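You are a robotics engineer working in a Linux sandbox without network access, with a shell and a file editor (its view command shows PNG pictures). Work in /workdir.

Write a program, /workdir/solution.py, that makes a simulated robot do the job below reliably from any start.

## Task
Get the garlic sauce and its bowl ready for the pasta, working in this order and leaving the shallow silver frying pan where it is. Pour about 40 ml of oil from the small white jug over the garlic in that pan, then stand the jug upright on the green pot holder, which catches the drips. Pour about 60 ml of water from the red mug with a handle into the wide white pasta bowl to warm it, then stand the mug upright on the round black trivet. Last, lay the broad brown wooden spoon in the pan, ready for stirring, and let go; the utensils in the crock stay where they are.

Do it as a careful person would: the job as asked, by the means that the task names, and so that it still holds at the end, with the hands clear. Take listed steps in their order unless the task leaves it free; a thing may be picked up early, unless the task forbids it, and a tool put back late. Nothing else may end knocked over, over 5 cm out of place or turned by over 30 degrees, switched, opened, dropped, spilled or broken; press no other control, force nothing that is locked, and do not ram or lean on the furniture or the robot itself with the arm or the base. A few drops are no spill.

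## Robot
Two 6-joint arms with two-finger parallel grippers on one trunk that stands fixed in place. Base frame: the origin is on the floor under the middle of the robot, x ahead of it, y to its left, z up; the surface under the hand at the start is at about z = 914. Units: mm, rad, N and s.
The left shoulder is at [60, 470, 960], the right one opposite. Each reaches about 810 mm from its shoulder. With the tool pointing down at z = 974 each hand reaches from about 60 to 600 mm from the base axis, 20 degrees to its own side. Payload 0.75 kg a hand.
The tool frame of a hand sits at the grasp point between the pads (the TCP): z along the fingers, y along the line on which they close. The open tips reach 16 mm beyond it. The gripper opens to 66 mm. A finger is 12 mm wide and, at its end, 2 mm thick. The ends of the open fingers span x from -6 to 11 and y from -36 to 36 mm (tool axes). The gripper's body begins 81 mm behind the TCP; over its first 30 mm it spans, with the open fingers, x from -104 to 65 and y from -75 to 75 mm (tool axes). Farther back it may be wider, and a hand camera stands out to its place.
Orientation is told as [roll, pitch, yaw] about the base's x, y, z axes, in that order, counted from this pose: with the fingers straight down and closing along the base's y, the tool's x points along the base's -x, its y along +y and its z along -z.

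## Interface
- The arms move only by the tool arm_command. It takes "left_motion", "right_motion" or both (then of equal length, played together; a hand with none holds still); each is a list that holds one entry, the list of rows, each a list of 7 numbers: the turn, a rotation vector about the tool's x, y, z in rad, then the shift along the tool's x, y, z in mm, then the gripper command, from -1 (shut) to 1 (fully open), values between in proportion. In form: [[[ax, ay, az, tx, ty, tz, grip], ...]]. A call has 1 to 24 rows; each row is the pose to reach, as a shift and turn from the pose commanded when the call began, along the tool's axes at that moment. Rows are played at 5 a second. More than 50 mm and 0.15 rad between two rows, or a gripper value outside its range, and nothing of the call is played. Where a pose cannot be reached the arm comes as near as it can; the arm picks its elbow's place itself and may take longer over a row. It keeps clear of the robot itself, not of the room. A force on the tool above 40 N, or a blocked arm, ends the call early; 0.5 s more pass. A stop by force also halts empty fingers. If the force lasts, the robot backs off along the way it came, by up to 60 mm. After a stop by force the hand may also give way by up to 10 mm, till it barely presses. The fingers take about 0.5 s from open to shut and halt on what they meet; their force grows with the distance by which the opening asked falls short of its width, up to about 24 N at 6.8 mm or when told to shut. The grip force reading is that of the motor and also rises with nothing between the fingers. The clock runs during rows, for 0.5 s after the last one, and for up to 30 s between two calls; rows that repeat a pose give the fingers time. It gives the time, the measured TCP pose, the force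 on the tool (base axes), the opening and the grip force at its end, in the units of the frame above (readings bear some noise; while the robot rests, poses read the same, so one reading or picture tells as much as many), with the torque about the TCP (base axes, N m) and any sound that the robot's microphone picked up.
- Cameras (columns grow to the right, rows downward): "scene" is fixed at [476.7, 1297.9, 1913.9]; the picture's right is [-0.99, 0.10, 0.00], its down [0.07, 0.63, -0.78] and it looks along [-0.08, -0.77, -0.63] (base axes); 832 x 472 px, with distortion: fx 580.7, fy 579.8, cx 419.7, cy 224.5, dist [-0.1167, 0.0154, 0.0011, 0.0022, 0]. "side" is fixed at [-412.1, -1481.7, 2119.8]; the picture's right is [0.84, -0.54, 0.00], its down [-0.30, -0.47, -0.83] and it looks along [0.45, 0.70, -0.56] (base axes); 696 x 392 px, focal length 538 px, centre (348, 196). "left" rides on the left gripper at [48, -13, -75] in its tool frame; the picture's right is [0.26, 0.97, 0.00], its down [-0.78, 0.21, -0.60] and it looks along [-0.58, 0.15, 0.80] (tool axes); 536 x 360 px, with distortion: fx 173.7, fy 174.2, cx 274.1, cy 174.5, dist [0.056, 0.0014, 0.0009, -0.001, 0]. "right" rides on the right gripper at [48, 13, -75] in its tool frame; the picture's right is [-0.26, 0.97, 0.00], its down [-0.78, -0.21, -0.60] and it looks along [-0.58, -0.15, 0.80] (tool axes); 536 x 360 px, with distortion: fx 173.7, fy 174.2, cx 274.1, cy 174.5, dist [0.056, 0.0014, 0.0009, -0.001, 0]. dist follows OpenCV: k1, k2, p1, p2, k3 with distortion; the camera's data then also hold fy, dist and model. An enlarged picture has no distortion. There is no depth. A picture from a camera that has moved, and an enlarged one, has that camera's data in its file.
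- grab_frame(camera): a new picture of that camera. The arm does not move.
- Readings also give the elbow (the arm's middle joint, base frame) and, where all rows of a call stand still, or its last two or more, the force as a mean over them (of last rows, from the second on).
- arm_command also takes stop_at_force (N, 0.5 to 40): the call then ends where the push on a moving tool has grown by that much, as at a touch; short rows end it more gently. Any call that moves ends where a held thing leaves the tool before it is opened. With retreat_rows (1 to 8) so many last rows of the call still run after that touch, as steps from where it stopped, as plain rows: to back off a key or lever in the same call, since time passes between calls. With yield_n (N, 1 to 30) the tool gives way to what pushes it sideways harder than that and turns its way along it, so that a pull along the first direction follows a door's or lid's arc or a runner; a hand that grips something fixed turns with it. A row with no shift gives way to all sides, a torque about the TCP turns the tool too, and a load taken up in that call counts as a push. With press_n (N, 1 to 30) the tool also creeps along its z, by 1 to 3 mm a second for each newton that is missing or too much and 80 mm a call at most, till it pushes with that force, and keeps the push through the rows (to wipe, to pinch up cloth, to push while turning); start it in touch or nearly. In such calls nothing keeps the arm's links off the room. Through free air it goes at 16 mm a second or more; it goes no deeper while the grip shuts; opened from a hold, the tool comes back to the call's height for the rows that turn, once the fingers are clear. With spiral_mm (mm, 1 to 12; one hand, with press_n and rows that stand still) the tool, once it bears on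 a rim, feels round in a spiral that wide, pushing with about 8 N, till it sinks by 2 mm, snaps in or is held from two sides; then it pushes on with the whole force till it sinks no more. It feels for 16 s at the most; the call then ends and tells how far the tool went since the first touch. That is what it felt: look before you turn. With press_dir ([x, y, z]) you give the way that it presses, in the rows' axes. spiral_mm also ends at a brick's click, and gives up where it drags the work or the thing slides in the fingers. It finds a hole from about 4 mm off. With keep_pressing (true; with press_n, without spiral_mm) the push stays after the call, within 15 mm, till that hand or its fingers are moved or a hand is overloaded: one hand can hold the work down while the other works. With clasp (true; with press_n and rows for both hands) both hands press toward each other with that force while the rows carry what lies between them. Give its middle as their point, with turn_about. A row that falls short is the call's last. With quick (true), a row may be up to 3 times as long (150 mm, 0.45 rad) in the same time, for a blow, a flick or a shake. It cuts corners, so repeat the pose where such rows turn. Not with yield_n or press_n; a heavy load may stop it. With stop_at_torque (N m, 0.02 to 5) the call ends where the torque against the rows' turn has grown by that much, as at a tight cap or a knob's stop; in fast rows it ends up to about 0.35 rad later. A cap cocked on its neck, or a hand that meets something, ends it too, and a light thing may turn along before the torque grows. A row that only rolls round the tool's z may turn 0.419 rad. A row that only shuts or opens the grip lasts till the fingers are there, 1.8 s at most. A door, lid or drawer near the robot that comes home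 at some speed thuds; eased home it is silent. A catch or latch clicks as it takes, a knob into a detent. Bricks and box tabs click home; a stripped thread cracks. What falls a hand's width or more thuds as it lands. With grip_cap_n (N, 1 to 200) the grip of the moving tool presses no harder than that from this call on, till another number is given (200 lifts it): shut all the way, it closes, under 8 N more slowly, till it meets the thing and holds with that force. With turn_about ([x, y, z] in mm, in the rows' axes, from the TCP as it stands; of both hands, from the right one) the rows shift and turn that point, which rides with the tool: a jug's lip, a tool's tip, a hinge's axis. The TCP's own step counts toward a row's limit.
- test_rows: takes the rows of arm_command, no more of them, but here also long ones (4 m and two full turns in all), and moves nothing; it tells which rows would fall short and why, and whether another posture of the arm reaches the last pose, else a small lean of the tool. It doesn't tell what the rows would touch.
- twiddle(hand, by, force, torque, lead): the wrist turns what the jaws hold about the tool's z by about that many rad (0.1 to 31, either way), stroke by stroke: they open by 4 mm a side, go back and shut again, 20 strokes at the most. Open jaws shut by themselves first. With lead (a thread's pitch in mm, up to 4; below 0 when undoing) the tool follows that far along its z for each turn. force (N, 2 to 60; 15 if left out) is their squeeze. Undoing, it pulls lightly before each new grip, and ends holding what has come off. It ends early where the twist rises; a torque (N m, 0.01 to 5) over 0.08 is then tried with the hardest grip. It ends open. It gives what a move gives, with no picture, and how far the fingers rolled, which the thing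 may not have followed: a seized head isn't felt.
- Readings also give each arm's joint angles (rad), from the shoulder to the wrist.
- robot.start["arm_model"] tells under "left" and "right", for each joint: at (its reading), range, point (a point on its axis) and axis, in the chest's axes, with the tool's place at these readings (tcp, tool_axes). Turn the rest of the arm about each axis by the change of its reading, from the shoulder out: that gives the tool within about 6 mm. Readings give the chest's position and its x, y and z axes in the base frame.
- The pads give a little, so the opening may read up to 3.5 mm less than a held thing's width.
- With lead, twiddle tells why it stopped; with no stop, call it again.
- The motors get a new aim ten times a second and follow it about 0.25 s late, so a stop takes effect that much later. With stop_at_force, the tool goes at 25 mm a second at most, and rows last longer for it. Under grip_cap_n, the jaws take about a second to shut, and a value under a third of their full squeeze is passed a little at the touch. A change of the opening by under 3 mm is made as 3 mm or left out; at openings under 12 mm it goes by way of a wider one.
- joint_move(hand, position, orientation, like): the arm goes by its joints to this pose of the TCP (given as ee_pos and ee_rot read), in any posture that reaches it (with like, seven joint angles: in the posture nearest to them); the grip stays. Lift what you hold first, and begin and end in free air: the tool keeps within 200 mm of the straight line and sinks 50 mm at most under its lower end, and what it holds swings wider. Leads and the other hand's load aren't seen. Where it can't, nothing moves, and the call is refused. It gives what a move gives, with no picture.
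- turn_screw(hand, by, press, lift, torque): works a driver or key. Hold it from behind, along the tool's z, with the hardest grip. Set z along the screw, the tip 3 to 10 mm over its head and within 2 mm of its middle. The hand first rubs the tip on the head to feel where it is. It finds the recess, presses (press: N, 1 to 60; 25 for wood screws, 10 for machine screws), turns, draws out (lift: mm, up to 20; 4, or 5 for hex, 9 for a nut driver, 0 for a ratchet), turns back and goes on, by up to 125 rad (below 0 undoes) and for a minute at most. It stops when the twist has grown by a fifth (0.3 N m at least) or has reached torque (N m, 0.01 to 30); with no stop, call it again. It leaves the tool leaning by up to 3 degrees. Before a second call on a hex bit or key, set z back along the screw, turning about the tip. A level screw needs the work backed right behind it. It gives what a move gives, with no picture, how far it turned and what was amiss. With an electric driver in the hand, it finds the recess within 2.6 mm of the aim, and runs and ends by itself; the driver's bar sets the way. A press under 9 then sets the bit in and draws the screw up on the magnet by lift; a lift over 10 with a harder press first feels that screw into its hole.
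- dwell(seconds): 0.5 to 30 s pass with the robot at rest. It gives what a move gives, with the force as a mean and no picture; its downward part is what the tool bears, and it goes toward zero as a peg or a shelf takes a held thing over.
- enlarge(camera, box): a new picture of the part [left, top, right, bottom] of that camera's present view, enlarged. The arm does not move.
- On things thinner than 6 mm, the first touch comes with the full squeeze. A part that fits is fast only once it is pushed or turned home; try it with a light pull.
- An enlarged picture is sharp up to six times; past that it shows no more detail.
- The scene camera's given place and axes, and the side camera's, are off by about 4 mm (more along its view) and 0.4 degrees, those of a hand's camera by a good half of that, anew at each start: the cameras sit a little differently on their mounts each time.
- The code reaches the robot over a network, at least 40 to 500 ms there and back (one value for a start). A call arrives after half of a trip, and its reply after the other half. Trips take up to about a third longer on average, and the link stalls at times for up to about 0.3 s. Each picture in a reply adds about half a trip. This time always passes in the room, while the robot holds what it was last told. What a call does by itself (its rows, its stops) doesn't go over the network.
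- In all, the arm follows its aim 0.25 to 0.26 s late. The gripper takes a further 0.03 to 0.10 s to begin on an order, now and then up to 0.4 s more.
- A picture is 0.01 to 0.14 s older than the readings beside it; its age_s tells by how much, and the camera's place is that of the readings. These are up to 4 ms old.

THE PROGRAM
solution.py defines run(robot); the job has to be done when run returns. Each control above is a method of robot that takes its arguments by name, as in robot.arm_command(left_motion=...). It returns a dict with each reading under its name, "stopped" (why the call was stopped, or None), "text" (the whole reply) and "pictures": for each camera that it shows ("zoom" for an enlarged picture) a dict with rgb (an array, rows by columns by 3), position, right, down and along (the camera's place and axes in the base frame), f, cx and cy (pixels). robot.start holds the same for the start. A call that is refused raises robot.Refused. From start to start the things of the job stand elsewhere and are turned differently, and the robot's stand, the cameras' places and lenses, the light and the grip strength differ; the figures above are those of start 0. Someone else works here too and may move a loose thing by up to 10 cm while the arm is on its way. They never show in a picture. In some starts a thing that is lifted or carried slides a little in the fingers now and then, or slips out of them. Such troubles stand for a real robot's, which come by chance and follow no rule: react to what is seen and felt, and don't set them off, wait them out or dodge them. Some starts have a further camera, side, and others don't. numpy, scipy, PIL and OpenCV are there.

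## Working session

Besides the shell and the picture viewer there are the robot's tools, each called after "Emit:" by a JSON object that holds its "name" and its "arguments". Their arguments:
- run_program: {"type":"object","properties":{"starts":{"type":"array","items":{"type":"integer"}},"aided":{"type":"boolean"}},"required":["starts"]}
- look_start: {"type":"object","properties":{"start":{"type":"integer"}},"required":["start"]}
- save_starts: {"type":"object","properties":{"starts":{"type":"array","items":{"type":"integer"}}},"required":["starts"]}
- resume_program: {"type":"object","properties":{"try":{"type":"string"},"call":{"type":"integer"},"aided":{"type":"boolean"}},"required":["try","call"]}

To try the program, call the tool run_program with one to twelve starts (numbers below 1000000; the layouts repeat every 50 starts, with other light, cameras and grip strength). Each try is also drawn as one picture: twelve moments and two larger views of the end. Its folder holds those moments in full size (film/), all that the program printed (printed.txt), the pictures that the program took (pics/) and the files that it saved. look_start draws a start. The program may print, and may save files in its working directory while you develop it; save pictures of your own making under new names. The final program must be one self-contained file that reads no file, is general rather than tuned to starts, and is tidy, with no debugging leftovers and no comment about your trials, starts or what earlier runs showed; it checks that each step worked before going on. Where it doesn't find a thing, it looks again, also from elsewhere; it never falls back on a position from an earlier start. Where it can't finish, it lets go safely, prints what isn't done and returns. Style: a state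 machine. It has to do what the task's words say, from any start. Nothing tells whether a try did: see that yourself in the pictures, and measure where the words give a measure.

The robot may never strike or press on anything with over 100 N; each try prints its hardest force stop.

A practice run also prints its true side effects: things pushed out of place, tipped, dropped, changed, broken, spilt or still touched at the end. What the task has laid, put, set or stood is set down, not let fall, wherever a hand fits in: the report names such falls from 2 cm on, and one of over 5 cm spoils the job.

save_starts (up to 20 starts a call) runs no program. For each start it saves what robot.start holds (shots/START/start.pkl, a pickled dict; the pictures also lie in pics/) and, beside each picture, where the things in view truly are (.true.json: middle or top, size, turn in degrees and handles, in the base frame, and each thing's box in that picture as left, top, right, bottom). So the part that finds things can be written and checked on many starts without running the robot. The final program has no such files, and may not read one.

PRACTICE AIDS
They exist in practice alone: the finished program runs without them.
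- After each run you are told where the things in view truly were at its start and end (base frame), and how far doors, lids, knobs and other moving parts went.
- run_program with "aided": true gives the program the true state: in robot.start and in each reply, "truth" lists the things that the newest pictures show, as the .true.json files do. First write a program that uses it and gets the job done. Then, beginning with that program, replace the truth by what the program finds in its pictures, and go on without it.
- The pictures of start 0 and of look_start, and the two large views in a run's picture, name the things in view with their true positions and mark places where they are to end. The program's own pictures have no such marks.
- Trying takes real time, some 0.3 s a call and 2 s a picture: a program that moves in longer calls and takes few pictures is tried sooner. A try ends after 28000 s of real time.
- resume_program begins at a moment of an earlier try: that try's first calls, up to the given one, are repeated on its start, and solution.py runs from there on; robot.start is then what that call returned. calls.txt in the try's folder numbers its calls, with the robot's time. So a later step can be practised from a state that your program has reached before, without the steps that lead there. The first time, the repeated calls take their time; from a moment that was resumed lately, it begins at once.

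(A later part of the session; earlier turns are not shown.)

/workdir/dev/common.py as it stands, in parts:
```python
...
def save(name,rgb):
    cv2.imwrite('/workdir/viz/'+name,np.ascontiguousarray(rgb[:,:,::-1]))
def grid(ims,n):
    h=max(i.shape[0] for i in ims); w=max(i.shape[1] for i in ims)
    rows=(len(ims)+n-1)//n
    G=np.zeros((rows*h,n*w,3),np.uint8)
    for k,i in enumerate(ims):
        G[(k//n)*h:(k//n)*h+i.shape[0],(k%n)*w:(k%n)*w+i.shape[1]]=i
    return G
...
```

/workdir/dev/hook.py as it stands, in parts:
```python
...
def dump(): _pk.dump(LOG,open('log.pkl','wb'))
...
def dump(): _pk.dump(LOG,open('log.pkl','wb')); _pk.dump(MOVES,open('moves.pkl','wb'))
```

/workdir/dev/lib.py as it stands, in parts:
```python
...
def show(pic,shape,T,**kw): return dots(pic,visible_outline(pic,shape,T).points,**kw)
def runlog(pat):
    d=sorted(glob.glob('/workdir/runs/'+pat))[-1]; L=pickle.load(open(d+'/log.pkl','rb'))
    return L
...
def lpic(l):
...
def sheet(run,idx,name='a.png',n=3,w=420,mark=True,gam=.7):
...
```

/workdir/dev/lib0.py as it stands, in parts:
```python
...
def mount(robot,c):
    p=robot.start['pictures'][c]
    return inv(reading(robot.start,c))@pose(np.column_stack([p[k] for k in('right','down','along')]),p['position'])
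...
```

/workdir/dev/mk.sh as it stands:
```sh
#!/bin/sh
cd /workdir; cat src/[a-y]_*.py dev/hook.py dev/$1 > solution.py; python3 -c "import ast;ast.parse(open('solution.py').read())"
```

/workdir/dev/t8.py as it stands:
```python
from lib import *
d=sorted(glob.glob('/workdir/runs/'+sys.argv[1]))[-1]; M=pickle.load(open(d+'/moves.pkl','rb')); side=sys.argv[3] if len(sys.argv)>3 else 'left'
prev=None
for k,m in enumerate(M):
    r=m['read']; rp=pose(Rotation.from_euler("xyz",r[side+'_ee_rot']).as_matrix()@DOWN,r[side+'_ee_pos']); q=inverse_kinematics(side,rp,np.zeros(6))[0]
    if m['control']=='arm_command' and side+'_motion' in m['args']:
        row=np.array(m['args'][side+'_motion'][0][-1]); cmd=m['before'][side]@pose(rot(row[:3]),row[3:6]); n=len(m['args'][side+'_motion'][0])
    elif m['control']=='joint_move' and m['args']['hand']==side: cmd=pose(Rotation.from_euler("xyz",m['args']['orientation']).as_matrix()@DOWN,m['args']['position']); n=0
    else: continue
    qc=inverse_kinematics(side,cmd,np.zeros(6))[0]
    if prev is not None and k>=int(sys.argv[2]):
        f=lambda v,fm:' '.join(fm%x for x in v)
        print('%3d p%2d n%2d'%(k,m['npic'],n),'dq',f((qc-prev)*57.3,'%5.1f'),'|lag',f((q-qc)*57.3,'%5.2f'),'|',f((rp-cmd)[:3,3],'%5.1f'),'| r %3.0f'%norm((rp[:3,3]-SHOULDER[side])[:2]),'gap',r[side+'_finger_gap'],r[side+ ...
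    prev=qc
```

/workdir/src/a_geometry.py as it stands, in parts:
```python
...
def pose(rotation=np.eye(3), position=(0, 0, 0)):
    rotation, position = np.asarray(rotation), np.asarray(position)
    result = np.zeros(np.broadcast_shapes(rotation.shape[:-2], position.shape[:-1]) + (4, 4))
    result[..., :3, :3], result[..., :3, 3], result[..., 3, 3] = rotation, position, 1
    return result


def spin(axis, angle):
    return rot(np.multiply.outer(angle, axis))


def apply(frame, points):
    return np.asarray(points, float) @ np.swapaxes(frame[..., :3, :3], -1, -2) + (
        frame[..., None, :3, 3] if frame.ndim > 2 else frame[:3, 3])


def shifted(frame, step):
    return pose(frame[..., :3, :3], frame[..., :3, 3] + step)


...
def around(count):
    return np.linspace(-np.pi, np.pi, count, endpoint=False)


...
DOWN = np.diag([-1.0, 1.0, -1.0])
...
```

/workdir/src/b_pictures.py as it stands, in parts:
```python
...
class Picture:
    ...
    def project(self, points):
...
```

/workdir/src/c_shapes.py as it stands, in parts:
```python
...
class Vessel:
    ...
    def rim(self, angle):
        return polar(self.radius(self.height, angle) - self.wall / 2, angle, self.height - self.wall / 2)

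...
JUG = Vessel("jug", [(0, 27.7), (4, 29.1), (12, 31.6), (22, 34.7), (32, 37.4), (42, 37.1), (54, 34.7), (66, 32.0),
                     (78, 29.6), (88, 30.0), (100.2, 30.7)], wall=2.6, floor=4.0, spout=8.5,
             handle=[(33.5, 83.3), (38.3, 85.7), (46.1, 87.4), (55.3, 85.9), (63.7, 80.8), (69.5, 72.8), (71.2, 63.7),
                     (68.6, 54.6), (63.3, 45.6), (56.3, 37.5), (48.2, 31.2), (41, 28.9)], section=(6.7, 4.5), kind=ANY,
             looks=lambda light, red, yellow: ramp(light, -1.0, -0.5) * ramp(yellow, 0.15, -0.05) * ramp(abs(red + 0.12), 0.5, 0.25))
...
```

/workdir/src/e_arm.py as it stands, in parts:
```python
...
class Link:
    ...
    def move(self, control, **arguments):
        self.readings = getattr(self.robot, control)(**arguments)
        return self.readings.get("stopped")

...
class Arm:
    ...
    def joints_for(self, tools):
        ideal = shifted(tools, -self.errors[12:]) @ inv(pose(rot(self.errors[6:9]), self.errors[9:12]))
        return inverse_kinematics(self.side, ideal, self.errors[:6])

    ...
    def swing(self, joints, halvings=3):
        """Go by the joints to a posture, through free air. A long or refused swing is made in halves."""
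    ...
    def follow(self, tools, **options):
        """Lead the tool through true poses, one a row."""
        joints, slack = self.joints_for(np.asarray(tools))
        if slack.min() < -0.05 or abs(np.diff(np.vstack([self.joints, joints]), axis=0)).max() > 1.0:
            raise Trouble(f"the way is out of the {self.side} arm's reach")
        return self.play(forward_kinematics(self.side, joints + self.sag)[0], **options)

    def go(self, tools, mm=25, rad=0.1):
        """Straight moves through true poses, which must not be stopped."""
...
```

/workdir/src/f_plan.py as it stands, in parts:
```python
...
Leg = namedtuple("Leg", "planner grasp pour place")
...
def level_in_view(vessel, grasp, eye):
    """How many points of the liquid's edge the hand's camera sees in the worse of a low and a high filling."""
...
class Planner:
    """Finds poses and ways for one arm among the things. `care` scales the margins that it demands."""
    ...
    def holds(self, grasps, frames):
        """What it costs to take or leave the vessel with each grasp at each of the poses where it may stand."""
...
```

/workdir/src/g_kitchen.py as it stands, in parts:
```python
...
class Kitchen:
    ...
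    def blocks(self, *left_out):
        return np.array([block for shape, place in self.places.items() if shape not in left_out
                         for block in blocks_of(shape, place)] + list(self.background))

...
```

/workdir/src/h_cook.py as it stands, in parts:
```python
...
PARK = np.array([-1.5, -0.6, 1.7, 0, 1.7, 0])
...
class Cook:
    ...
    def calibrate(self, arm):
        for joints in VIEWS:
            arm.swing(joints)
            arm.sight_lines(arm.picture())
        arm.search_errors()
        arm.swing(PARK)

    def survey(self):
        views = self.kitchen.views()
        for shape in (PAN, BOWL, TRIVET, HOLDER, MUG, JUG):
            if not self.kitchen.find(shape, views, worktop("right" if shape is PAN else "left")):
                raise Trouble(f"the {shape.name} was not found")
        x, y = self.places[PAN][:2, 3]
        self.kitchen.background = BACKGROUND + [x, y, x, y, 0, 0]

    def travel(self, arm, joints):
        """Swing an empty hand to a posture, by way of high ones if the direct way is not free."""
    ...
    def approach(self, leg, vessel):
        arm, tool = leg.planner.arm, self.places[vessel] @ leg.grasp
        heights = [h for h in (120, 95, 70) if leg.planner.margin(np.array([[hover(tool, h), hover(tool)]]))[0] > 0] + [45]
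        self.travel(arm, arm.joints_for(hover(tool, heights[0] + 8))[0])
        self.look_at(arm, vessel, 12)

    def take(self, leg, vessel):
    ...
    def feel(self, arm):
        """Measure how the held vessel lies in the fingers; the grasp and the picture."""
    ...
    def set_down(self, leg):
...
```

View /workdir/viz/a.png

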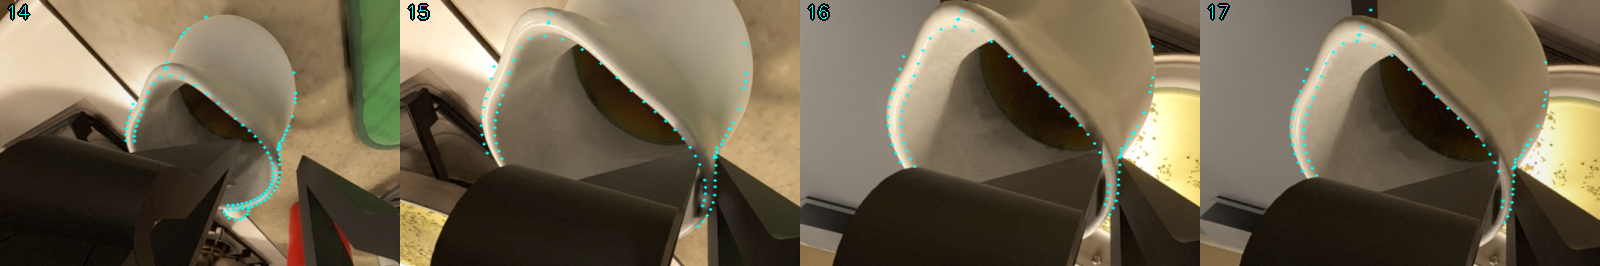

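```bash
cd /workdir; cat dev/refine.py; cat > dev/e8.py <<'E'
def run(robot):
    try: run2(robot)
    except Exception:
        import traceback; traceback.print_exc(limit=-3,file=__import__('sys').stdout)
    dump()
def pinch2(vessel, azimuth, lean, flip, depth):
    sine, cosine = abs(np.sin(lean)), np.cos(lean)
    sunk = depth - 16 * cosine - 6 * sine
    behind = (sunk + 10 * sine) / (cosine - 0.25 * sine)
    front, back = 16 * sine + 6 * cosine, behind * sine + (10 + 0.25 * behind) * cosine
    radius = vessel.profile(vessel.height - 10) - vessel.wall / 2
    position = [radius - (front + back) ** 2 / radius / 24, np.sign(lean) * (back - front) / 2, vessel.height - sunk]
    return pose(spin(Z, azimuth)) @ pose(spin(X, lean) @ spin(Z, np.pi / 2) @ DOWN @ spin(Z, np.pi * flip), position)
def run2(robot):
    c=Cook(robot); c.arms['right'].swing(PARK); a=c.arms['left']; c.calibrate(a)
    c.survey(); P=c.places; v=JUG
    pl=Planner(a,c.kitchen.blocks(v)); home=P[v].copy()
    for az,lean,depth in ((1.3,.3,21),(1.3,.3,30),(1.3,.3,38),(0.8,.15,22),(0.8,.15,32),(0.8,.15,40)):
        STATE['tag']=(az,lean,depth); print('CONFIG',az,lean,depth)
        Gs=[pinch2(v,sa*az,sl*lean,f,depth) for sa in (1,-1) for sl in (1,-1) for f in (0,1)]
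        sc=[pl.holds([G],P[v][None])[0,0]+(level_in_view(v,G,a.mount[:3,3])<8)*5 for G in Gs]; G=Gs[int(np.argmin(sc))]
        leg=Leg(pl,G,None,P[v].copy())
        c.approach(leg,v); c.take(leg,v); c.feel(a)
        a.go(shifted(a.tool,50*Z),mm=8); c.feel(a); up=shifted(leg.place,90*Z); a.go(up@G,mm=8)
        best=max((0.8,-0.8),key=lambda s: a.joints_for(up@pose(spin(Y,s))@G)[1])
        for k in range(2):
            T=up@pose(position=80*Z)@pose(spin(Y,best*np.linspace(0,1,14)))@pose(position=-80*Z)@G
            a.follow(T); c.link.move('dwell',seconds=4); c.feel(a); a.follow(T[::-1]); c.feel(a)
        c.set_down(leg)
    c.travel(a,PARK)
E
dev/mk.sh e8.py
```

```text
import lib
from lib import *
from scipy.spatial import cKDTree
which=sys.argv[1]
if which=='mug':
    KZ=[0,3,8,30,60,88,95]; H=[(42,76),(50,79),(59,78),(67,72),(72,60),(70,47),(62,35),(52,27),(42,22)]
    p0=np.r_[36.5,38,38.5,38.6,38.8,39,39, 95,3.5,1.5,.2, 6.8,4.8, np.ravel(H)]
    def make(p):
        lib.RED_BAND[:]=p[9:11]; v=Vessel('mug',list(zip(KZ[:-1]+[p[7]],p[:7])),p[8],5,0,p[13:].reshape(-1,2),p[11:13],RED); v.belly=p[6]; return v
    nk=7
else:
    KZ=[0,4,12,22,32,42,54,66,78,88,99.7]; H=[(33, 83.3), (38, 85), (46, 86.3), (55, 85), (63, 80), (68.5, 72), (70.3, 63), (68, 54), (63, 45),(56, 37), (48, 30.5), (41, 28)]
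    p0=np.r_[27.2,29.2,31.7,34.9,37.3,37.0,34.5,31.6,29.4,29.9,30.5, 99.7,3,9.9,6.2,4.2,np.ravel(H)]
    def make(p): return Vessel('jug',list(zip(KZ[:-1]+[p[11]],p[:11])),p[12],4,p[13],p[16:].reshape(-1,2),p[14:16],ANY)
    nk=11
v=make(p0); V=[]
for s in S10:
    L=runlog(f'010_start{s}'); T=logtruth(L)
    for l in L:
        if l['tag'].endswith(which): V.append([pic_of(l),tpose(T,JUG if which=='jug' else MUG),np.array([.005,.005,.05,5,5,4])])
for n,d,T in pickle.load(open('views.pkl','rb')):
    if n==which and d['f']<1000: V.append([Picture(d),T,np.array([.03,.03,.05,5,5,5])])
for w in V:
    w.append(w[1]); w[1]=fit_shape(w[0],v,w[1],w[2]).pose; w[0]._edge_maps={}
keep0=lib.outline_of; 
def full(v,pic,T):
    lib.outline_of=lambda p,t,o,kind=ANY,keep=None: keep0(p,t,o,kind); v2=v; d=v.depth_inside; v.depth_inside=lambda p,e:np.zeros((len(p),1))
    o=moved(v.outline(apply(inv(T),pic.eye)),T); lib.outline_of=keep0; v.depth_inside=d; return o
p=p0.copy()
for span in (6,5,4,3,3,2.5,2,2):
    v=make(p); A=[];B=[];sup=[]
    for w in V:
        pic,T,sd,T0=w; o=visible_outline(pic,v,T); f=full(v,pic,T); idx=cKDTree(f.points).query(o.points)[1]
        px,n=pic.normals(o); off,wt=pic.nearest_edges(px,n,o.kinds,span); piv=apply(T,v.middle)
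        Jp=np.stack([((pic.project(o.points+1e-3*m)-px)*n).sum(1)/1e-3 for m in [np.cross(a,o.points-piv) for a in (X,Y,Z)]+[X,Y,Z]],-1)
        Js=np.stack([((pic.project(full(make(p+.02*e),pic,T).points[idx])-px)*n).sum(1)/.02 for e in np.eye(len(p))],-1); make(p)
        tw=np.r_[difference(T0,T)[:3],piv-apply(T0,v.middle)]; W=wt/(1+(off/(.4*span))**2)**2
        Hp=(Jp.T*W)@Jp+np.diag(1/sd**2); gp=(Jp.T*W)@off-tw/sd**2; C=(Js.T*W)@Jp
        A.append((Js.T*W)@Js-C@inv(Hp)@C.T); B.append((Js.T*W)@off-C@inv(Hp)@gp); w.append((Hp,gp,C,piv)); sup.append(np.median(abs(off)))
    R=np.eye(len(p))*.5; nh=2*len(H); D=np.diff(np.eye(len(H)),2,axis=0); R[-nh:,-nh:]+=np.kron(D.T@D,np.eye(2))*3; D=np.diff(np.eye(nk),1,axis=0); R[:nk,:nk]+=D.T@D*5
    dp=np.linalg.solve(sum(A)+R,sum(B)-R@(p-p0)); p+=dp
    for w in V:
        Hp,gp,C,piv=w.pop(); x=np.linalg.solve(Hp,gp-C.T@dp); w[1]=shifted(turned(w[1],x[:3],piv),x[3:])
print(np.mean(sup),p[:-nh].round(2).tolist(),p[-nh:].reshape(-1,2).round(1).tolist())
v=make(p); E=np.array([difference(w[3],w[1]) for w in V[:20]]); print(np.degrees(E[:,:3].std(0)),E[:,3:].mean(0),E[:,3:].std(0))
G=[]
for w in V[1:6:2]+V[-3:]:
    c=w[0].project(apply(w[1],v.middle)); im=show(w[0],v,w[1]); G.append(cv2.getRectSubPix(im,(380,330),tuple(c-[0,0])))
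save(which+'.png',grid(G,6))
```

Emit:
{"name": "run_program", "arguments": {"starts": [1,9,14]}}

```text
start 1: the program ran to its end; ended at 336 s after 249 calls; force stops 0; side effects: none; picture: runs/014_start1/film.png
truly, at the start (base frame, mm): milk jug middle [332.0, 148.0, 964.0], turned -6.0 degrees; frying pan middle [379.0, -192.0, 978.0], turned -118.0 degrees; pot holder middle [360.0, 330.0, 920.0], turned -90.0 degrees; mug middle [479.0, 153.0, 961.0], turned 156.0 degrees; pasta bowl middle [360.0, 678.0, 936.0], turned -31.0 degrees; trivet middle [560.0, 330.0, 923.0], turned -90.0 degrees; wooden spoon middle [538.0, -494.0, 943.0], turned -90.0 degrees; burner grate middle [422.0, -538.0, 922.0], turned -90.0 degrees; front right burner knob middle [253.0, -519.0, 838.0], turned to 0.0 degrees (shut 0.0, open 165.0); back right burner knob middle [253.0, -619.0, 838.0], turned to 0.0 degrees (shut 0.0, open 165.0); oven knob middle [253.0, -317.0, 838.0], turned to 0.0 degrees (shut 0.0, open 265.0); stock pot lid middle [649.0, -538.0, 1094.0], turned 0.0 degrees; stock pot middle [649.0, -538.0, 1003.0], turned 0.0 degrees; back left burner knob middle [253.0, -15.0, 838.0], turned to 0.0 degrees (shut 0.0, open 165.0); burner grate middle [646.0, -538.0, 922.0], turned 90.0 degrees; spoon rest middle [661.0, -348.0, 930.0], turned -1.0 degrees
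truly, at the end (base frame, mm): milk jug middle [346.0, 131.0, 964.0], turned 42.0 degrees; frying pan middle [379.0, -192.0, 978.0], turned -118.0 degrees; pot holder middle [360.0, 330.0, 920.0], turned -90.0 degrees; mug middle [479.0, 153.0, 961.0], turned 156.0 degrees; pasta bowl middle [360.0, 678.0, 936.0], turned -31.0 degrees; trivet middle [560.0, 330.0, 923.0], turned -90.0 degrees; wooden spoon middle [538.0, -494.0, 943.0], turned -90.0 degrees; burner grate middle [422.0, -100.0, 922.0], turned -90.0 degrees; back left burner knob middle [253.0, -15.0, 838.0], turned to 0.0 degrees (shut 0.0, open 165.0); front left burner knob middle [253.0, -115.0, 838.0], turned to 0.0 degrees (shut 0.0, open 165.0); garlic dish middle [670.0, 150.0, 937.0], turned -90.0 degrees; cast iron griddle middle [649.0, -48.0, 1027.0], turned 120.0 degrees; burner grate middle [646.0, -100.0, 922.0], turned 90.0 degrees; saucepan middle [634.0, -175.0, 993.0], turned -115.0 degrees; salt shaker middle [720.0, 275.0, 958.0], turned -90.0 degrees; top drawer middle [552.0, 371.0, 785.0], slid to 0.0 (shut 0.0, open 575.0)
truly, parts that move: front right burner knob turns from 0 (shut) to 165 (open) degrees: 0 at the start, 0 to 0 on the way, 0 at the end; back right burner knob turns from 0 (shut) to 165 (open) degrees: 0 at the start, 0 to 0 on the way, 0 at the end; oven knob turns from 0 (shut) to 265 (open) degrees: 0 at the start, 0 to 0 on the way, 0 at the end; back left burner knob turns from 0 (shut) to 165 (open) degrees: 0 at the start, 0 to 0 on the way, 0 at the end; front left burner knob turns from 0 (shut) to 165 (open) degrees: 0 at the start, 0 to 0 on the way, 0 at the end; top drawer slides from 0 (shut) to 575 (open) mm: 0 at the start, 0 to 0 on the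 way, 0 at the end
 
   lower -3 [-0.21  0.01  6.59] [12.4, -15.8, 1.8] 
   lower 0 [-0.61  0.38  3.48] [12.7, -17.1, 2.4] 
   lower 3 [ 0.59 -0.98  3.21] [11.5, -15.9, 5.3] 
   lower 6 [ 1.19 -1.87  2.85] [11.3, -15.6, 7.2] 
   lower 9 [ 1.66 -2.59  2.67] [9.8, -13.8, 9.0] 
   in hand support 0.14 [-0.3   0.09 -0.08  0.55  0.78 -0.4 ] spread [0.71 0.64 0.75 0.42 0.51 0.8 ] tilt 1.3 gap 3.8 #61
   look jug support 0.30 shift [-0.02  0.22 -7.05 -2.72 -4.09  0.47] spread [0.21 0.25 0.41 0.26 0.19 0.36] #62
CONFIG 0.8 0.15 32
   look jug support 0.28 shift [-0.02  0.28 -4.37 -0.24 -0.44  0.28] spread [0.28 0.26 0.3  0.21 0.25 0.44] #63
   look jug support 0.30 shift [-0.11 -0.07 -2.59 -0.26 -0.08  0.18] spread [0.2  0.2  0.33 0.15 0.17 0.25] #64
   miss [-0.05 -0.05 -2.53 -2.1  -1.31  0.14] sag [ 0.12 -2.53 -0.26 -0.21 -0.12 -0.08] 
   look jug support 0.31 shift [-0.03  0.01 -1.97 -0.26  0.15  0.07] spread [0.22 0.19 0.32 0.16 0.18 0.25] #65
   miss [ 0.07  0.25 -1.58 -0.99 -0.05 -1.06] sag [ 0.16 -2.45 -0.04 -0.04 -0.27 -0.32] 
   look jug support 0.25 shift [ 0.11  0.09 -2.18 -0.04 -0.12 -0.19] spread [0.17 0.17 0.33 0.13 0.14 0.15] #66
   miss [ 0.25  0.21 -2.06 -0.56 -2.64 -2.92] sag [-0.08 -0.76 -0.5  -0.15  0.03 -0.07] 
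   look jug support 0.20 shift [ 0.05 -0.1  -2.46 -0.08  0.05 -0.51] spread [0.19 0.18 0.34 0.13 0.17 0.21] #67
   miss [-0.05 -0.29 -2.46 -1.45  0.45  0.29] sag [ 0.14 -0.27 -0.65  0.02 -0.3  -0.13] 
   look jug support 0.20 shift [-0.04 -0.16 -2.63 -0.   -0.35 -0.3 ] spread [0.21 0.17 0.42 0.13 0.17 0.16] #68
   miss [-0.65 -0.45 -2.6  -0.79 -0.79  4.83] sag [ 0.09 -1.96 -0.51 -0.18 -0.06  0.16] 
   look jug support 0.23 shift [-0.04 -0.01 -3.59 -0.36  0.27  0.41] spread [0.18 0.18 0.29 0.15 0.15 0.13] #69
   miss [ 0.29  0.37 -3.95 -2.96  0.1   0.04] sag [ 0.15 -2.41 -0.12 -0.09 -0.29 -0.11] 
   gap 4.5 
   in hand support 0.05 [-1.51  0.38  0.45 -0.77 -2.25  1.79] spread [0.89 0.65 1.02 0.45 0.54 0.41] tilt 1.6 gap 4.5 #70
Traceback (most recent call last):
  File "solution.py", line 1252, in run
    try: run2(robot)
         ~~~~^^^^^^^
  File "solution.py", line 1274, in run2
    a.go(shifted(a.tool,50*Z),mm=8); c.feel(a); up=shifted(leg.place,90*Z); a.go(up@G,mm=8)
    ~~~~^^^^^^^^^^^^^^^^^^^^^^^^^^^
  File "solution.py", line 772, in go
    raise Trouble(f"the {self.side} arm was stopped: {stopped}")
<run_path>.Trouble: the left arm was stopped: stopped in row 7 (left hand): the held thing left the tool; the commanded pose is now the measured one

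start 9: the program ran to its end; ended at 423 s after 293 calls; force stops 0; side effects: none; picture: runs/014_start9/film.png
truly, at the start (base frame, mm): milk jug middle [353.0, 206.0, 964.0], turned -22.0 degrees; frying pan middle [379.0, -142.0, 978.0], turned -118.0 degrees; pot holder middle [360.0, 380.0, 920.0], turned -90.0 degrees; mug middle [554.0, 222.0, 961.0], turned -3.0 degrees; pasta bowl middle [367.0, 651.0, 936.0], turned 163.0 degrees; trivet middle [560.0, 380.0, 923.0], turned -90.0 degrees; wooden spoon middle [538.0, -444.0, 943.0], turned -90.0 degrees; burner grate middle [422.0, -488.0, 922.0], turned -90.0 degrees; front right burner knob middle [253.0, -469.0, 838.0], turned to 0.0 degrees (shut 0.0, open 165.0); back right burner knob middle [253.0, -569.0, 838.0], turned to 0.0 degrees (shut 0.0, open 165.0); stock pot lid middle [649.0, -488.0, 1094.0], turned 0.0 degrees; oven knob middle [253.0, -267.0, 838.0], turned to 0.0 degrees (shut 0.0, open 265.0); stock pot middle [649.0, -488.0, 1003.0], turned 0.0 degrees; burner grate middle [646.0, -488.0, 922.0], turned 90.0 degrees; back left burner knob middle [253.0, 35.0, 838.0], turned to 0.0 degrees (shut 0.0, open 165.0); spoon rest middle [661.0, -298.0, 930.0], turned -1.0 degrees
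truly, at the end (base frame, mm): milk jug middle [338.0, 212.0, 964.0], turned -36.0 degrees; frying pan middle [379.0, -142.0, 978.0], turned -118.0 degrees; pot holder middle [360.0, 380.0, 920.0], turned -90.0 degrees; mug middle [554.0, 222.0, 961.0], turned -3.0 degrees; pasta bowl middle [367.0, 651.0, 936.0], turned 163.0 degrees; trivet middle [560.0, 380.0, 923.0], turned -90.0 degrees; wooden spoon middle [538.0, -444.0, 943.0], turned -90.0 degrees; back right burner knob middle [253.0, -569.0, 838.0], turned to 0.0 degrees (shut 0.0, open 165.0); front right burner knob middle [253.0, -469.0, 838.0], turned to 0.0 degrees (shut 0.0, open 165.0)
truly, parts that move: front right burner knob turns from 0 (shut) to 165 (open) degrees: 0 at the start, 0 to 0 on the way, 0 at the end; back right burner knob turns from 0 (shut) to 165 (open) degrees: 0 at the start, 0 to 0 on the way, 0 at the end; oven knob turns from 0 (shut) to 265 (open) degrees: 0 at the start, 0 to 0 on the way, 0 at the end; back left burner knob turns from 0 (shut) to 165 (open) degrees: 0 at the start, 0 to 0 on the way, 0 at the end; top drawer slides from 0 (shut) to 575 (open) mm: 0 at the start, 0 to 0 on the way, 0 at the end; front left burner knob turns from 0 (shut) to 165 (open) degrees: 0 at the start, 0 to 0 on the way, 0 at the end
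8  2.01] [10.8, -9.6, 0.7] 
   lower 6 [-0.74 -0.04 -0.28] [10.2, -8.2, -0.9] 
   lower 9 [-0.57  0.07 -0.4 ] [13.4, -11.1, 6.1] 
   lower 12 [-0.39 -0.06 -0.58] [11.7, -9.9, 8.4] 
   in hand support 0.18 [ 0.03 -0.39  0.45  0.3  -0.69 -1.2 ] spread [0.87 0.95 0.9  0.49 0.57 0.36] tilt 1.5 gap 4.9 #71
   look jug support 0.47 shift [ -0.3   -0.12 -11.89 -13.58   2.9    0.22] spread [0.34 0.37 0.24 0.25 0.21 0.35] #72
CONFIG 0.8 0.15 40
   look jug support 0.49 shift [-0.22 -0.96 -0.43  5.65 -1.64  0.21] spread [0.25 0.31 0.16 0.26 0.24 0.43] #73
   look jug support 0.49 shift [ 0.3  -0.1  -0.66 -0.18  0.33  0.38] spread [0.19 0.23 0.14 0.17 0.15 0.2 ] #74
   miss [ 0.18 -0.13 -0.62 -0.07 -0.77  0.74] sag [-0.13 -2.11 -0.41 -0.16  0.05  0.06] 
   look jug support 0.46 shift [ 0.11 -0.17  0.15  0.05  0.21 -0.13] spread [0.15 0.18 0.11 0.15 0.11 0.15] #75
   miss [ 0.03  0.26  0.02 -0.36  0.7  -1.13] sag [-0.19 -1.98  0.2  -0.07 -0.48 -0.12] 
   gap 4.2 
   in hand support 0.19 [-1.45 -0.2   0.21 -2.1  -2.78 -0.66] spread [0.47 0.58 1.14 0.62 0.4  0.28] tilt 1.3 gap 4.2 #76
   in hand support 0.27 [-0.16 -0.02  0.02 -0.47 -0.29  0.06] spread [0.7  0.92 1.14 1.07 0.49 0.99] tilt 2.4 gap 4.2 #77
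   in hand support 0.22 [ 0.23 -0.13 -0.03  0.31  0.4  -0.53] spread [0.94 0.78 0.91 0.53 0.58 1.13] tilt 43.8 gap 4.2 #78
   in hand support 0.20 [-0.05  0.08  0.01  0.14  0.04  0.55] spread [0.56 0.69 1.11 0.68 0.46 0.18] tilt 1.2 gap 4.2 #79
   in hand support 0.24 [-0.11 -0.02  0.02 -0.5   0.24  0.03] spread [0.88 0.71 0.88 0.45 0.54 0.91] tilt 43.6 gap 4.2 #80
   in hand support 0.25 [-0.34 -0.49  0.08 -0.36 -0.42 -0.36] spread [0.67 0.63 1.11 0.79 0.56 0.29] tilt 1.1 gap 4.2 #81
   in hand support 0.22 [ 0.04  0.47 -0.1   0.41  0.47  0.45] spread [0.39 0.91 0.56 0.78 0.29 0.27] tilt 0.7 gap 4.2 #82
   lower -12 [ 1.43 -0.43 15.64] [0.2, -1.1, 2.8] 
   lower -9 [ 1.54 -0.6  12.34] [0.2, -1.1, 2.7] 
   lower -6 [ 0.98 -0.09  8.67] [-0.1, 0.0, 3.5] 
   lower -3 [0.5  0.37 5.69] [0.3, -1.5, 2.8] 
   lower 0 [0.53 0.43 3.09] [0.7, 0.3, 3.1] 
   lower 3 [0.75 0.24 0.59] [-0.1, -0.6, 6.1] 
   lower 6 [1.44 0.47 0.25] [3.8, -5.0, 14.9] 
   lower 9 [ 2.21 -0.35 -0.18] [5.7, -6.9, 19.9] 
   lower 12 [ 2.87 -1.74 -0.98] [6.3, -6.7, 21.8] 
   in hand support 0.32 [-0.35 -0.34  0.07  0.4  -0.15  0.51] spread [1.05 0.97 1.14 1.04 0.56 1.33] tilt 0.7 gap 4.2 #83
   look jug support 0.51 shift [ -0.16  -0.04  -3.36 -13.14  -1.17   0.95] spread [0.29 0.28 0.14 0.22 0.24 0.23] #84

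start 14: the program ran to its end; ended at 69 s after 41 calls; force stops 0; side effects: milk jug tipped; spilled 33 ml or g; something was spilt; picture: runs/014_start14/film.png
truly, at the start (base frame, mm): milk jug middle [400.0, 132.0, 964.0], turned -90.0 degrees; frying pan middle [429.0, -192.0, 978.0], turned -118.0 degrees; pot holder middle [410.0, 330.0, 920.0], turned -90.0 degrees; mug middle [584.0, 159.0, 961.0], turned 7.0 degrees; pasta bowl middle [427.0, 592.0, 936.0], turned -162.0 degrees; trivet middle [610.0, 330.0, 923.0], turned -90.0 degrees; wooden spoon middle [588.0, -494.0, 943.0], turned -90.0 degrees; burner grate middle [472.0, -538.0, 922.0], turned -90.0 degrees; front right burner knob middle [303.0, -519.0, 838.0], turned to 0.0 degrees (shut 0.0, open 165.0); back right burner knob middle [303.0, -619.0, 838.0], turned to 0.0 degrees (shut 0.0, open 165.0); oven knob middle [303.0, -317.0, 838.0], turned to 0.0 degrees (shut 0.0, open 265.0); stock pot lid middle [699.0, -538.0, 1094.0], turned 0.0 degrees; back left burner knob middle [303.0, -15.0, 838.0], turned to 0.0 degrees (shut 0.0, open 165.0); stock pot middle [699.0, -538.0, 1003.0], turned 0.0 degrees
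truly, at the end (base frame, mm): milk jug middle [499.0, 98.0, 944.0], turned -116.0 degrees; frying pan middle [429.0, -192.0, 978.0], turned -118.0 degrees; pot holder middle [410.0, 330.0, 920.0], turned -90.0 degrees; mug middle [585.0, 160.0, 961.0], turned 8.0 degrees; pasta bowl middle [427.0, 592.0, 936.0], turned -162.0 degrees; trivet middle [610.0, 330.0, 923.0], turned -90.0 degrees; wooden spoon middle [588.0, -494.0, 943.0], turned -90.0 degrees; burner grate middle [472.0, -100.0, 922.0], turned -90.0 degrees; garlic dish middle [720.0, 150.0, 937.0], turned -90.0 degrees; back left burner knob middle [303.0, -15.0, 838.0], turned to 0.0 degrees (shut 0.0, open 165.0); cast iron griddle middle [699.0, -48.0, 1027.0], turned 120.0 degrees; salt shaker middle [770.0, 275.0, 958.0], turned -90.0 degrees; front left burner knob middle [303.0, -115.0, 838.0], turned to 0.0 degrees (shut 0.0, open 165.0); pepper mill middle [820.0, 150.0, 1004.0], turned -90.0 degrees; burner grate middle [696.0, -100.0, 922.0], turned 90.0 degrees; saucepan middle [684.0, -175.0, 993.0], turned -115.0 degrees
truly, parts that move: front right burner knob turns from 0 (shut) to 165 (open) degrees: 0 at the start, 0 to 0 on the way, 0 at the end; back right burner knob turns from 0 (shut) to 165 (open) degrees: 0 at the start, 0 to 0 on the way, 0 at the end; oven knob turns from 0 (shut) to 265 (open) degrees: 0 at the start, 0 to 0 on the way, 0 at the end; back left burner knob turns from 0 (shut) to 165 (open) degrees: 0 at the start, 0 to 0 on the way, 0 at the end; top drawer slides from 0 (shut) to 575 (open) mm: 0 at the start, 0 to 0 on the way, 0 at the end; front left burner knob turns from 0 (shut) to 165 (open) degrees: 0 at the start, 0 to 0 on the way, 0 at the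 end
   found pan [0.2  0.27] [475.99 -99.41 914.  ] 0.0 
   found bowl [0.56 0.59] [426.23 597.2  914.  ] 0.0 
   found trivet [0.4  0.17] [609.24 328.91 914.  ] 0.0 
   found pot holder [0.34 0.23] [397.1  333.02 914.  ] 0.0 
   examine mug [0.26 0.29] [566.94 162.02 914.  ] 0.505 [564.24 155.4  913.84] 
   found mug [0.26 0.29] [564.24 155.4  914.  ] 7.211 
   examine jug [0.28 0.38] [400.52 156.62 914.  ] 0.471 [400.17 152.95 915.35] 
   found jug [0.28 0.38] [400.17 152.95 914.  ] -89.978 
CONFIG 1.3 0.3 21
   look jug support 0.53 shift [  0.67  -0.64  -0.03  -8.31 -11.85   1.98] spread [0.31 0.32 0.2  0.24 0.2  0.5 ] #11
   look jug support 0.51 shift [-0.02 -0.07  0.03 -0.3  -0.84  1.24] spread [0.26 0.22 0.17 0.16 0.17 0.28] #12
   miss [ 0.11  0.11 -0.32  0.16 -0.33 -1.1 ] sag [ 0.21 -2.5  -0.13  0.18 -0.3   0.17] 
   look jug support 0.44 shift [ 0.09 -0.04  0.18  0.07  0.56  0.33] spread [0.23 0.19 0.19 0.13 0.15 0.24] #13
   miss [ 0.04 -0.31  0.28  1.57  0.69  1.74] sag [-0.01 -0.23 -0.12  0.12  0.06 -0.11] 
   gap 4.6 
   in hand support 0.38 [ 0.09 -2.87 -0.01  4.3   1.54  0.12] spread [0.95 0.85 1.14 0.76 0.75 0.72] tilt 3.0 gap 4.6 #14
   in hand support 0.43 [ 1.04 -0.55  0.42 -0.23 -1.14  1.83] spread [0.4  0.61 0.99 0.53 0.24 0.51] tilt 4.1 gap 4.2 #15
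Traceback (most recent call last):
  File "solution.py", line 1252, in run
    try: run2(robot)
         ~~~~^^^^^^^
  File "solution.py", line 1274, in run2
    a.go(shifted(a.tool,50*Z),mm=8); c.feel(a); up=shifted(leg.place,90*Z); a.go(up@G,mm=8)
                                                                            ~~~~^^^^^^^^^^^
  File "solution.py", line 772, in go
    raise Trouble(f"the {self.side} arm was stopped: {stopped}")
<run_path>.Trouble: the left arm was stopped: stopped in row 7 (left hand): the held thing left the tool; the commanded pose is now the measured one
```

```bash
cd /workdir/dev; for s in 1 9; do echo start $s; grep -E "CONFIG|in hand" ../runs/014_start$s/printed.txt | sed -E 's/spread \[[^]]*\]//' | awk '/CONFIG/{printf "\n%s: ",$0;next}{printf "%s(%s) ",$(NF-1),$4}'; echo; done; python3 t8.py 014_start14 12; python3 -c "
from lib import *
L=runlog('014_start9'); print([(i,l['tag']) for i,l in enumerate(L) if l.get('note')=='in hand'][::8])
sheet('014_start14',[13,14,15],n=4,w=400)"
```

```text
start 1

CONFIG 1.3 0.3 21: 5.0(0.09) 4.2(0.36) 4.2(0.37) 4.2(0.34) 4.2(0.38) 4.2(0.35) 4.2(0.31) 4.2(0.32) 
CONFIG 1.3 0.3 30: 5.4(0.17) 5.4(0.35) 5.4(0.38) 5.4(0.36) 5.4(0.33) 4.8(0.32) 4.8(0.32) 4.5(0.34) 
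CONFIG 1.3 0.3 38: 7.2(0.24) 7.2(0.25) 7.0(0.29) 7.0(0.22) 6.9(0.25) 6.7(0.26) 4.8(0.16) 4.6(0.19) 
CONFIG 0.8 0.15 22: 4.0(0.04) 3.8(0.11) 3.8(0.10) 3.8(0.12) 3.8(0.09) 3.8(0.14) 3.8(0.11) 3.8(0.14) 
CONFIG 0.8 0.15 32: 4.5(0.05) 
start 9

CONFIG 1.3 0.3 21: 4.6(0.40) 4.6(0.43) 4.6(0.34) 4.6(0.37) 4.6(0.36) 4.6(0.34) 3.8(0.44) 3.8(0.42) 
CONFIG 1.3 0.3 30: 4.9(0.21) 4.9(0.20) 4.9(0.23) 4.9(0.35) 4.9(0.33) 4.9(0.37) 4.9(0.34) 4.9(0.36) 
CONFIG 1.3 0.3 38: 5.3(0.30) 5.3(0.36) 5.3(0.33) 5.3(0.32) 5.3(0.35) 5.3(0.31) 5.3(0.34) 5.7(0.37) 
CONFIG 0.8 0.15 22: 4.6(0.30) 4.6(0.30) 4.2(0.25) 4.2(0.24) 4.2(0.28) 4.2(0.21) 4.2(0.20) 4.6(0.25) 
CONFIG 0.8 0.15 32: 4.9(0.22) 4.9(0.28) 4.9(0.22) 4.9(0.29) 4.9(0.26) 4.9(0.30) 4.9(0.23) 4.9(0.18) 
CONFIG 0.8 0.15 40: 4.2(0.19) 4.2(0.27) 4.2(0.22) 4.2(0.20) 4.2(0.24) 4.2(0.25) 4.2(0.22) 4.2(0.32) 
 12 p12 n 6 dq   5.0  -3.9  22.3  -1.5 -19.0  -0.7 |lag -0.41  2.43 -0.18  0.07  0.34  0.25 |   4.7   0.7 -19.9 | r 495 gap 32.0 0.0  
 13 p12 n 2 dq   0.3  -1.9   0.1  -0.1  -0.3  -0.2 |lag -0.31  2.65  0.09 -0.04  0.34  0.18 |   4.5   0.1 -23.4 | r 492 gap 32.0 0.1  
 14 p12 n 2 dq  -0.0  -0.6  -0.2   0.1  -0.1   0.0 |lag -0.26  2.77  0.14 -0.11  0.42 -0.02 |   4.4  -0.1 -24.7 | r 492 gap 32.0 0.1  
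 15 p12 n 2 dq  -0.0  -0.2  -0.1   0.1  -0.1   0.2 |lag -0.19  2.46  0.14 -0.20  0.28 -0.22 |   4.3  -0.3 -22.1 | r 492 gap 32.0 0.0  
 16 p12 n 2 dq  -0.1   0.2  -0.0   0.1   0.1   0.2 |lag -0.10  2.24  0.12 -0.23  0.24  0.29 |   3.6  -0.6 -20.1 | r 492 gap 32.0 0.0  
 17 p13 n 4 dq   1.7   0.8   7.1  -0.0  -8.1  -0.5 |lag -0.19  1.53 -0.30 -0.33  0.52  0.20 |   2.6   1.3 -12.1 | r 498 gap 32.0 0.2  
 18 p13 n 2 dq  -0.0   0.8   0.3   0.1  -0.2  -0.3 |lag -0.14  0.81 -0.20 -0.33  0.37  0.11 |   1.7   1.5  -6.3 | r 498 gap 32.0 0.0  
 19 p13 n 2 dq  -0.0   0.7  -0.0   0.0   0.1   0.0 |lag -0.04  0.31 -0.05 -0.16  0.11  0.13 |   0.7   0.6  -2.6 | r 498 gap 32.0 0.1  
 20 p13 n 2 dq  -0.1   0.5  -0.1  -0.1   0.2  -0.0 |lag  0.02  0.17  0.17 -0.10 -0.12  0.10 |   0.0   0.1  -2.5 | r 498 gap 32.0 0.1  
 21 p13 n 2 dq  -0.1   0.2  -0.2  -0.1   0.2   0.0 |lag  0.07  0.29  0.44  0.03 -0.12  0.05 |  -1.2   0.0  -5.0 | r 497 gap 32.0 0.0  
 22 p14 n 5 dq   0.0  -0.0   0.0   0.0  -0.0   0.0 |lag  0.13  0.48  0.17 -0.12  0.33  0.42 |  -1.6   0.2  -5.4 | r 497 gap 4.6 33.5  
 23 p15 n 7 dq   0.1   0.7 -10.2  -0.2   9.8   3.0 |lag  0.05  0.43  1.29 -0.39 -0.59 -0.30 |  -0.1   1.2 -11.1 | r 496 gap 4.2 33.2 L 
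 24 p16 n 7 dq  -1.9   1.7 -10.8   0.4   8.7   0.4 |lag  0.21  0.34  0.73 -0.25  0.12 -0.00 |  -1.5  -0.2  -7.2 | r 495 gap 0.0 25.5 L stopped in row 7 (left hand): the held thing left the tool; the commanded pose is now the measured one
[(15, (1.3, 0.3, 21)), (27, (1.3, 0.3, 30)), (39, (1.3, 0.3, 38)), (51, (0.8, 0.15, 22)), (64, (0.8, 0.15, 32)), (76, (0.8, 0.15, 40))]
```

View /workdir/viz/a.png

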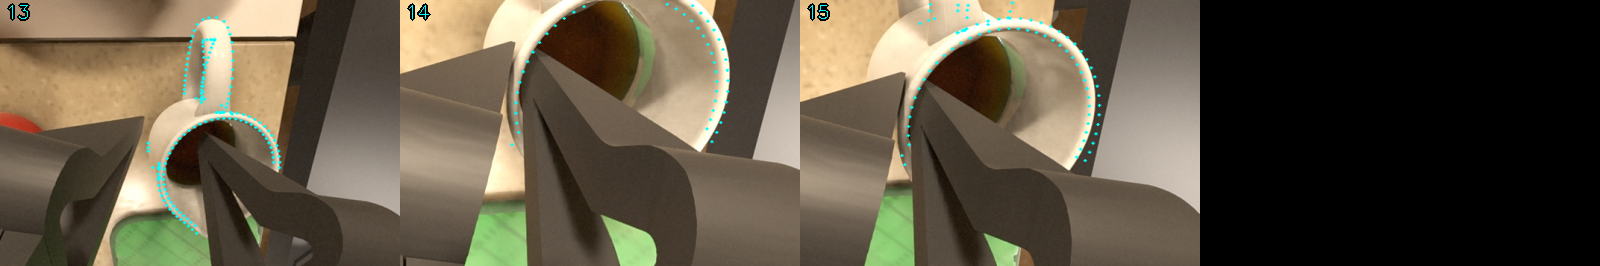

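```bash
cd /workdir/dev; python3 -c "
from lib import *
L=runlog('014_start9'); M=runlog('014_start1')
def crop(l,mark=True):
    p=lpic(l); c=p.project(apply(l['frame'],JUG.rim(around(24)))); lo=np.maximum(c.min(0)-25,0).astype(int); hi=(c.max(0)+25).astype(int)
    k=520/max(hi-lo); im=show(p,JUG,l['frame'],k=k) if mark else cv2.resize(p.rgb,None,fx=k,fy=k); return im[int(lo[1]*k):int(hi[1]*k),int(lo[0]*k):int(hi[0]*k)]
print(L[13]['pic']['f'],lpic(L[13]).size)
save('a.png',grid([crop(L[13]),crop(L[16]),crop(L[50]),crop(M[13]),crop(M[16]),crop(M[28])],3))"
```

```text
359.4 [536 357]
```

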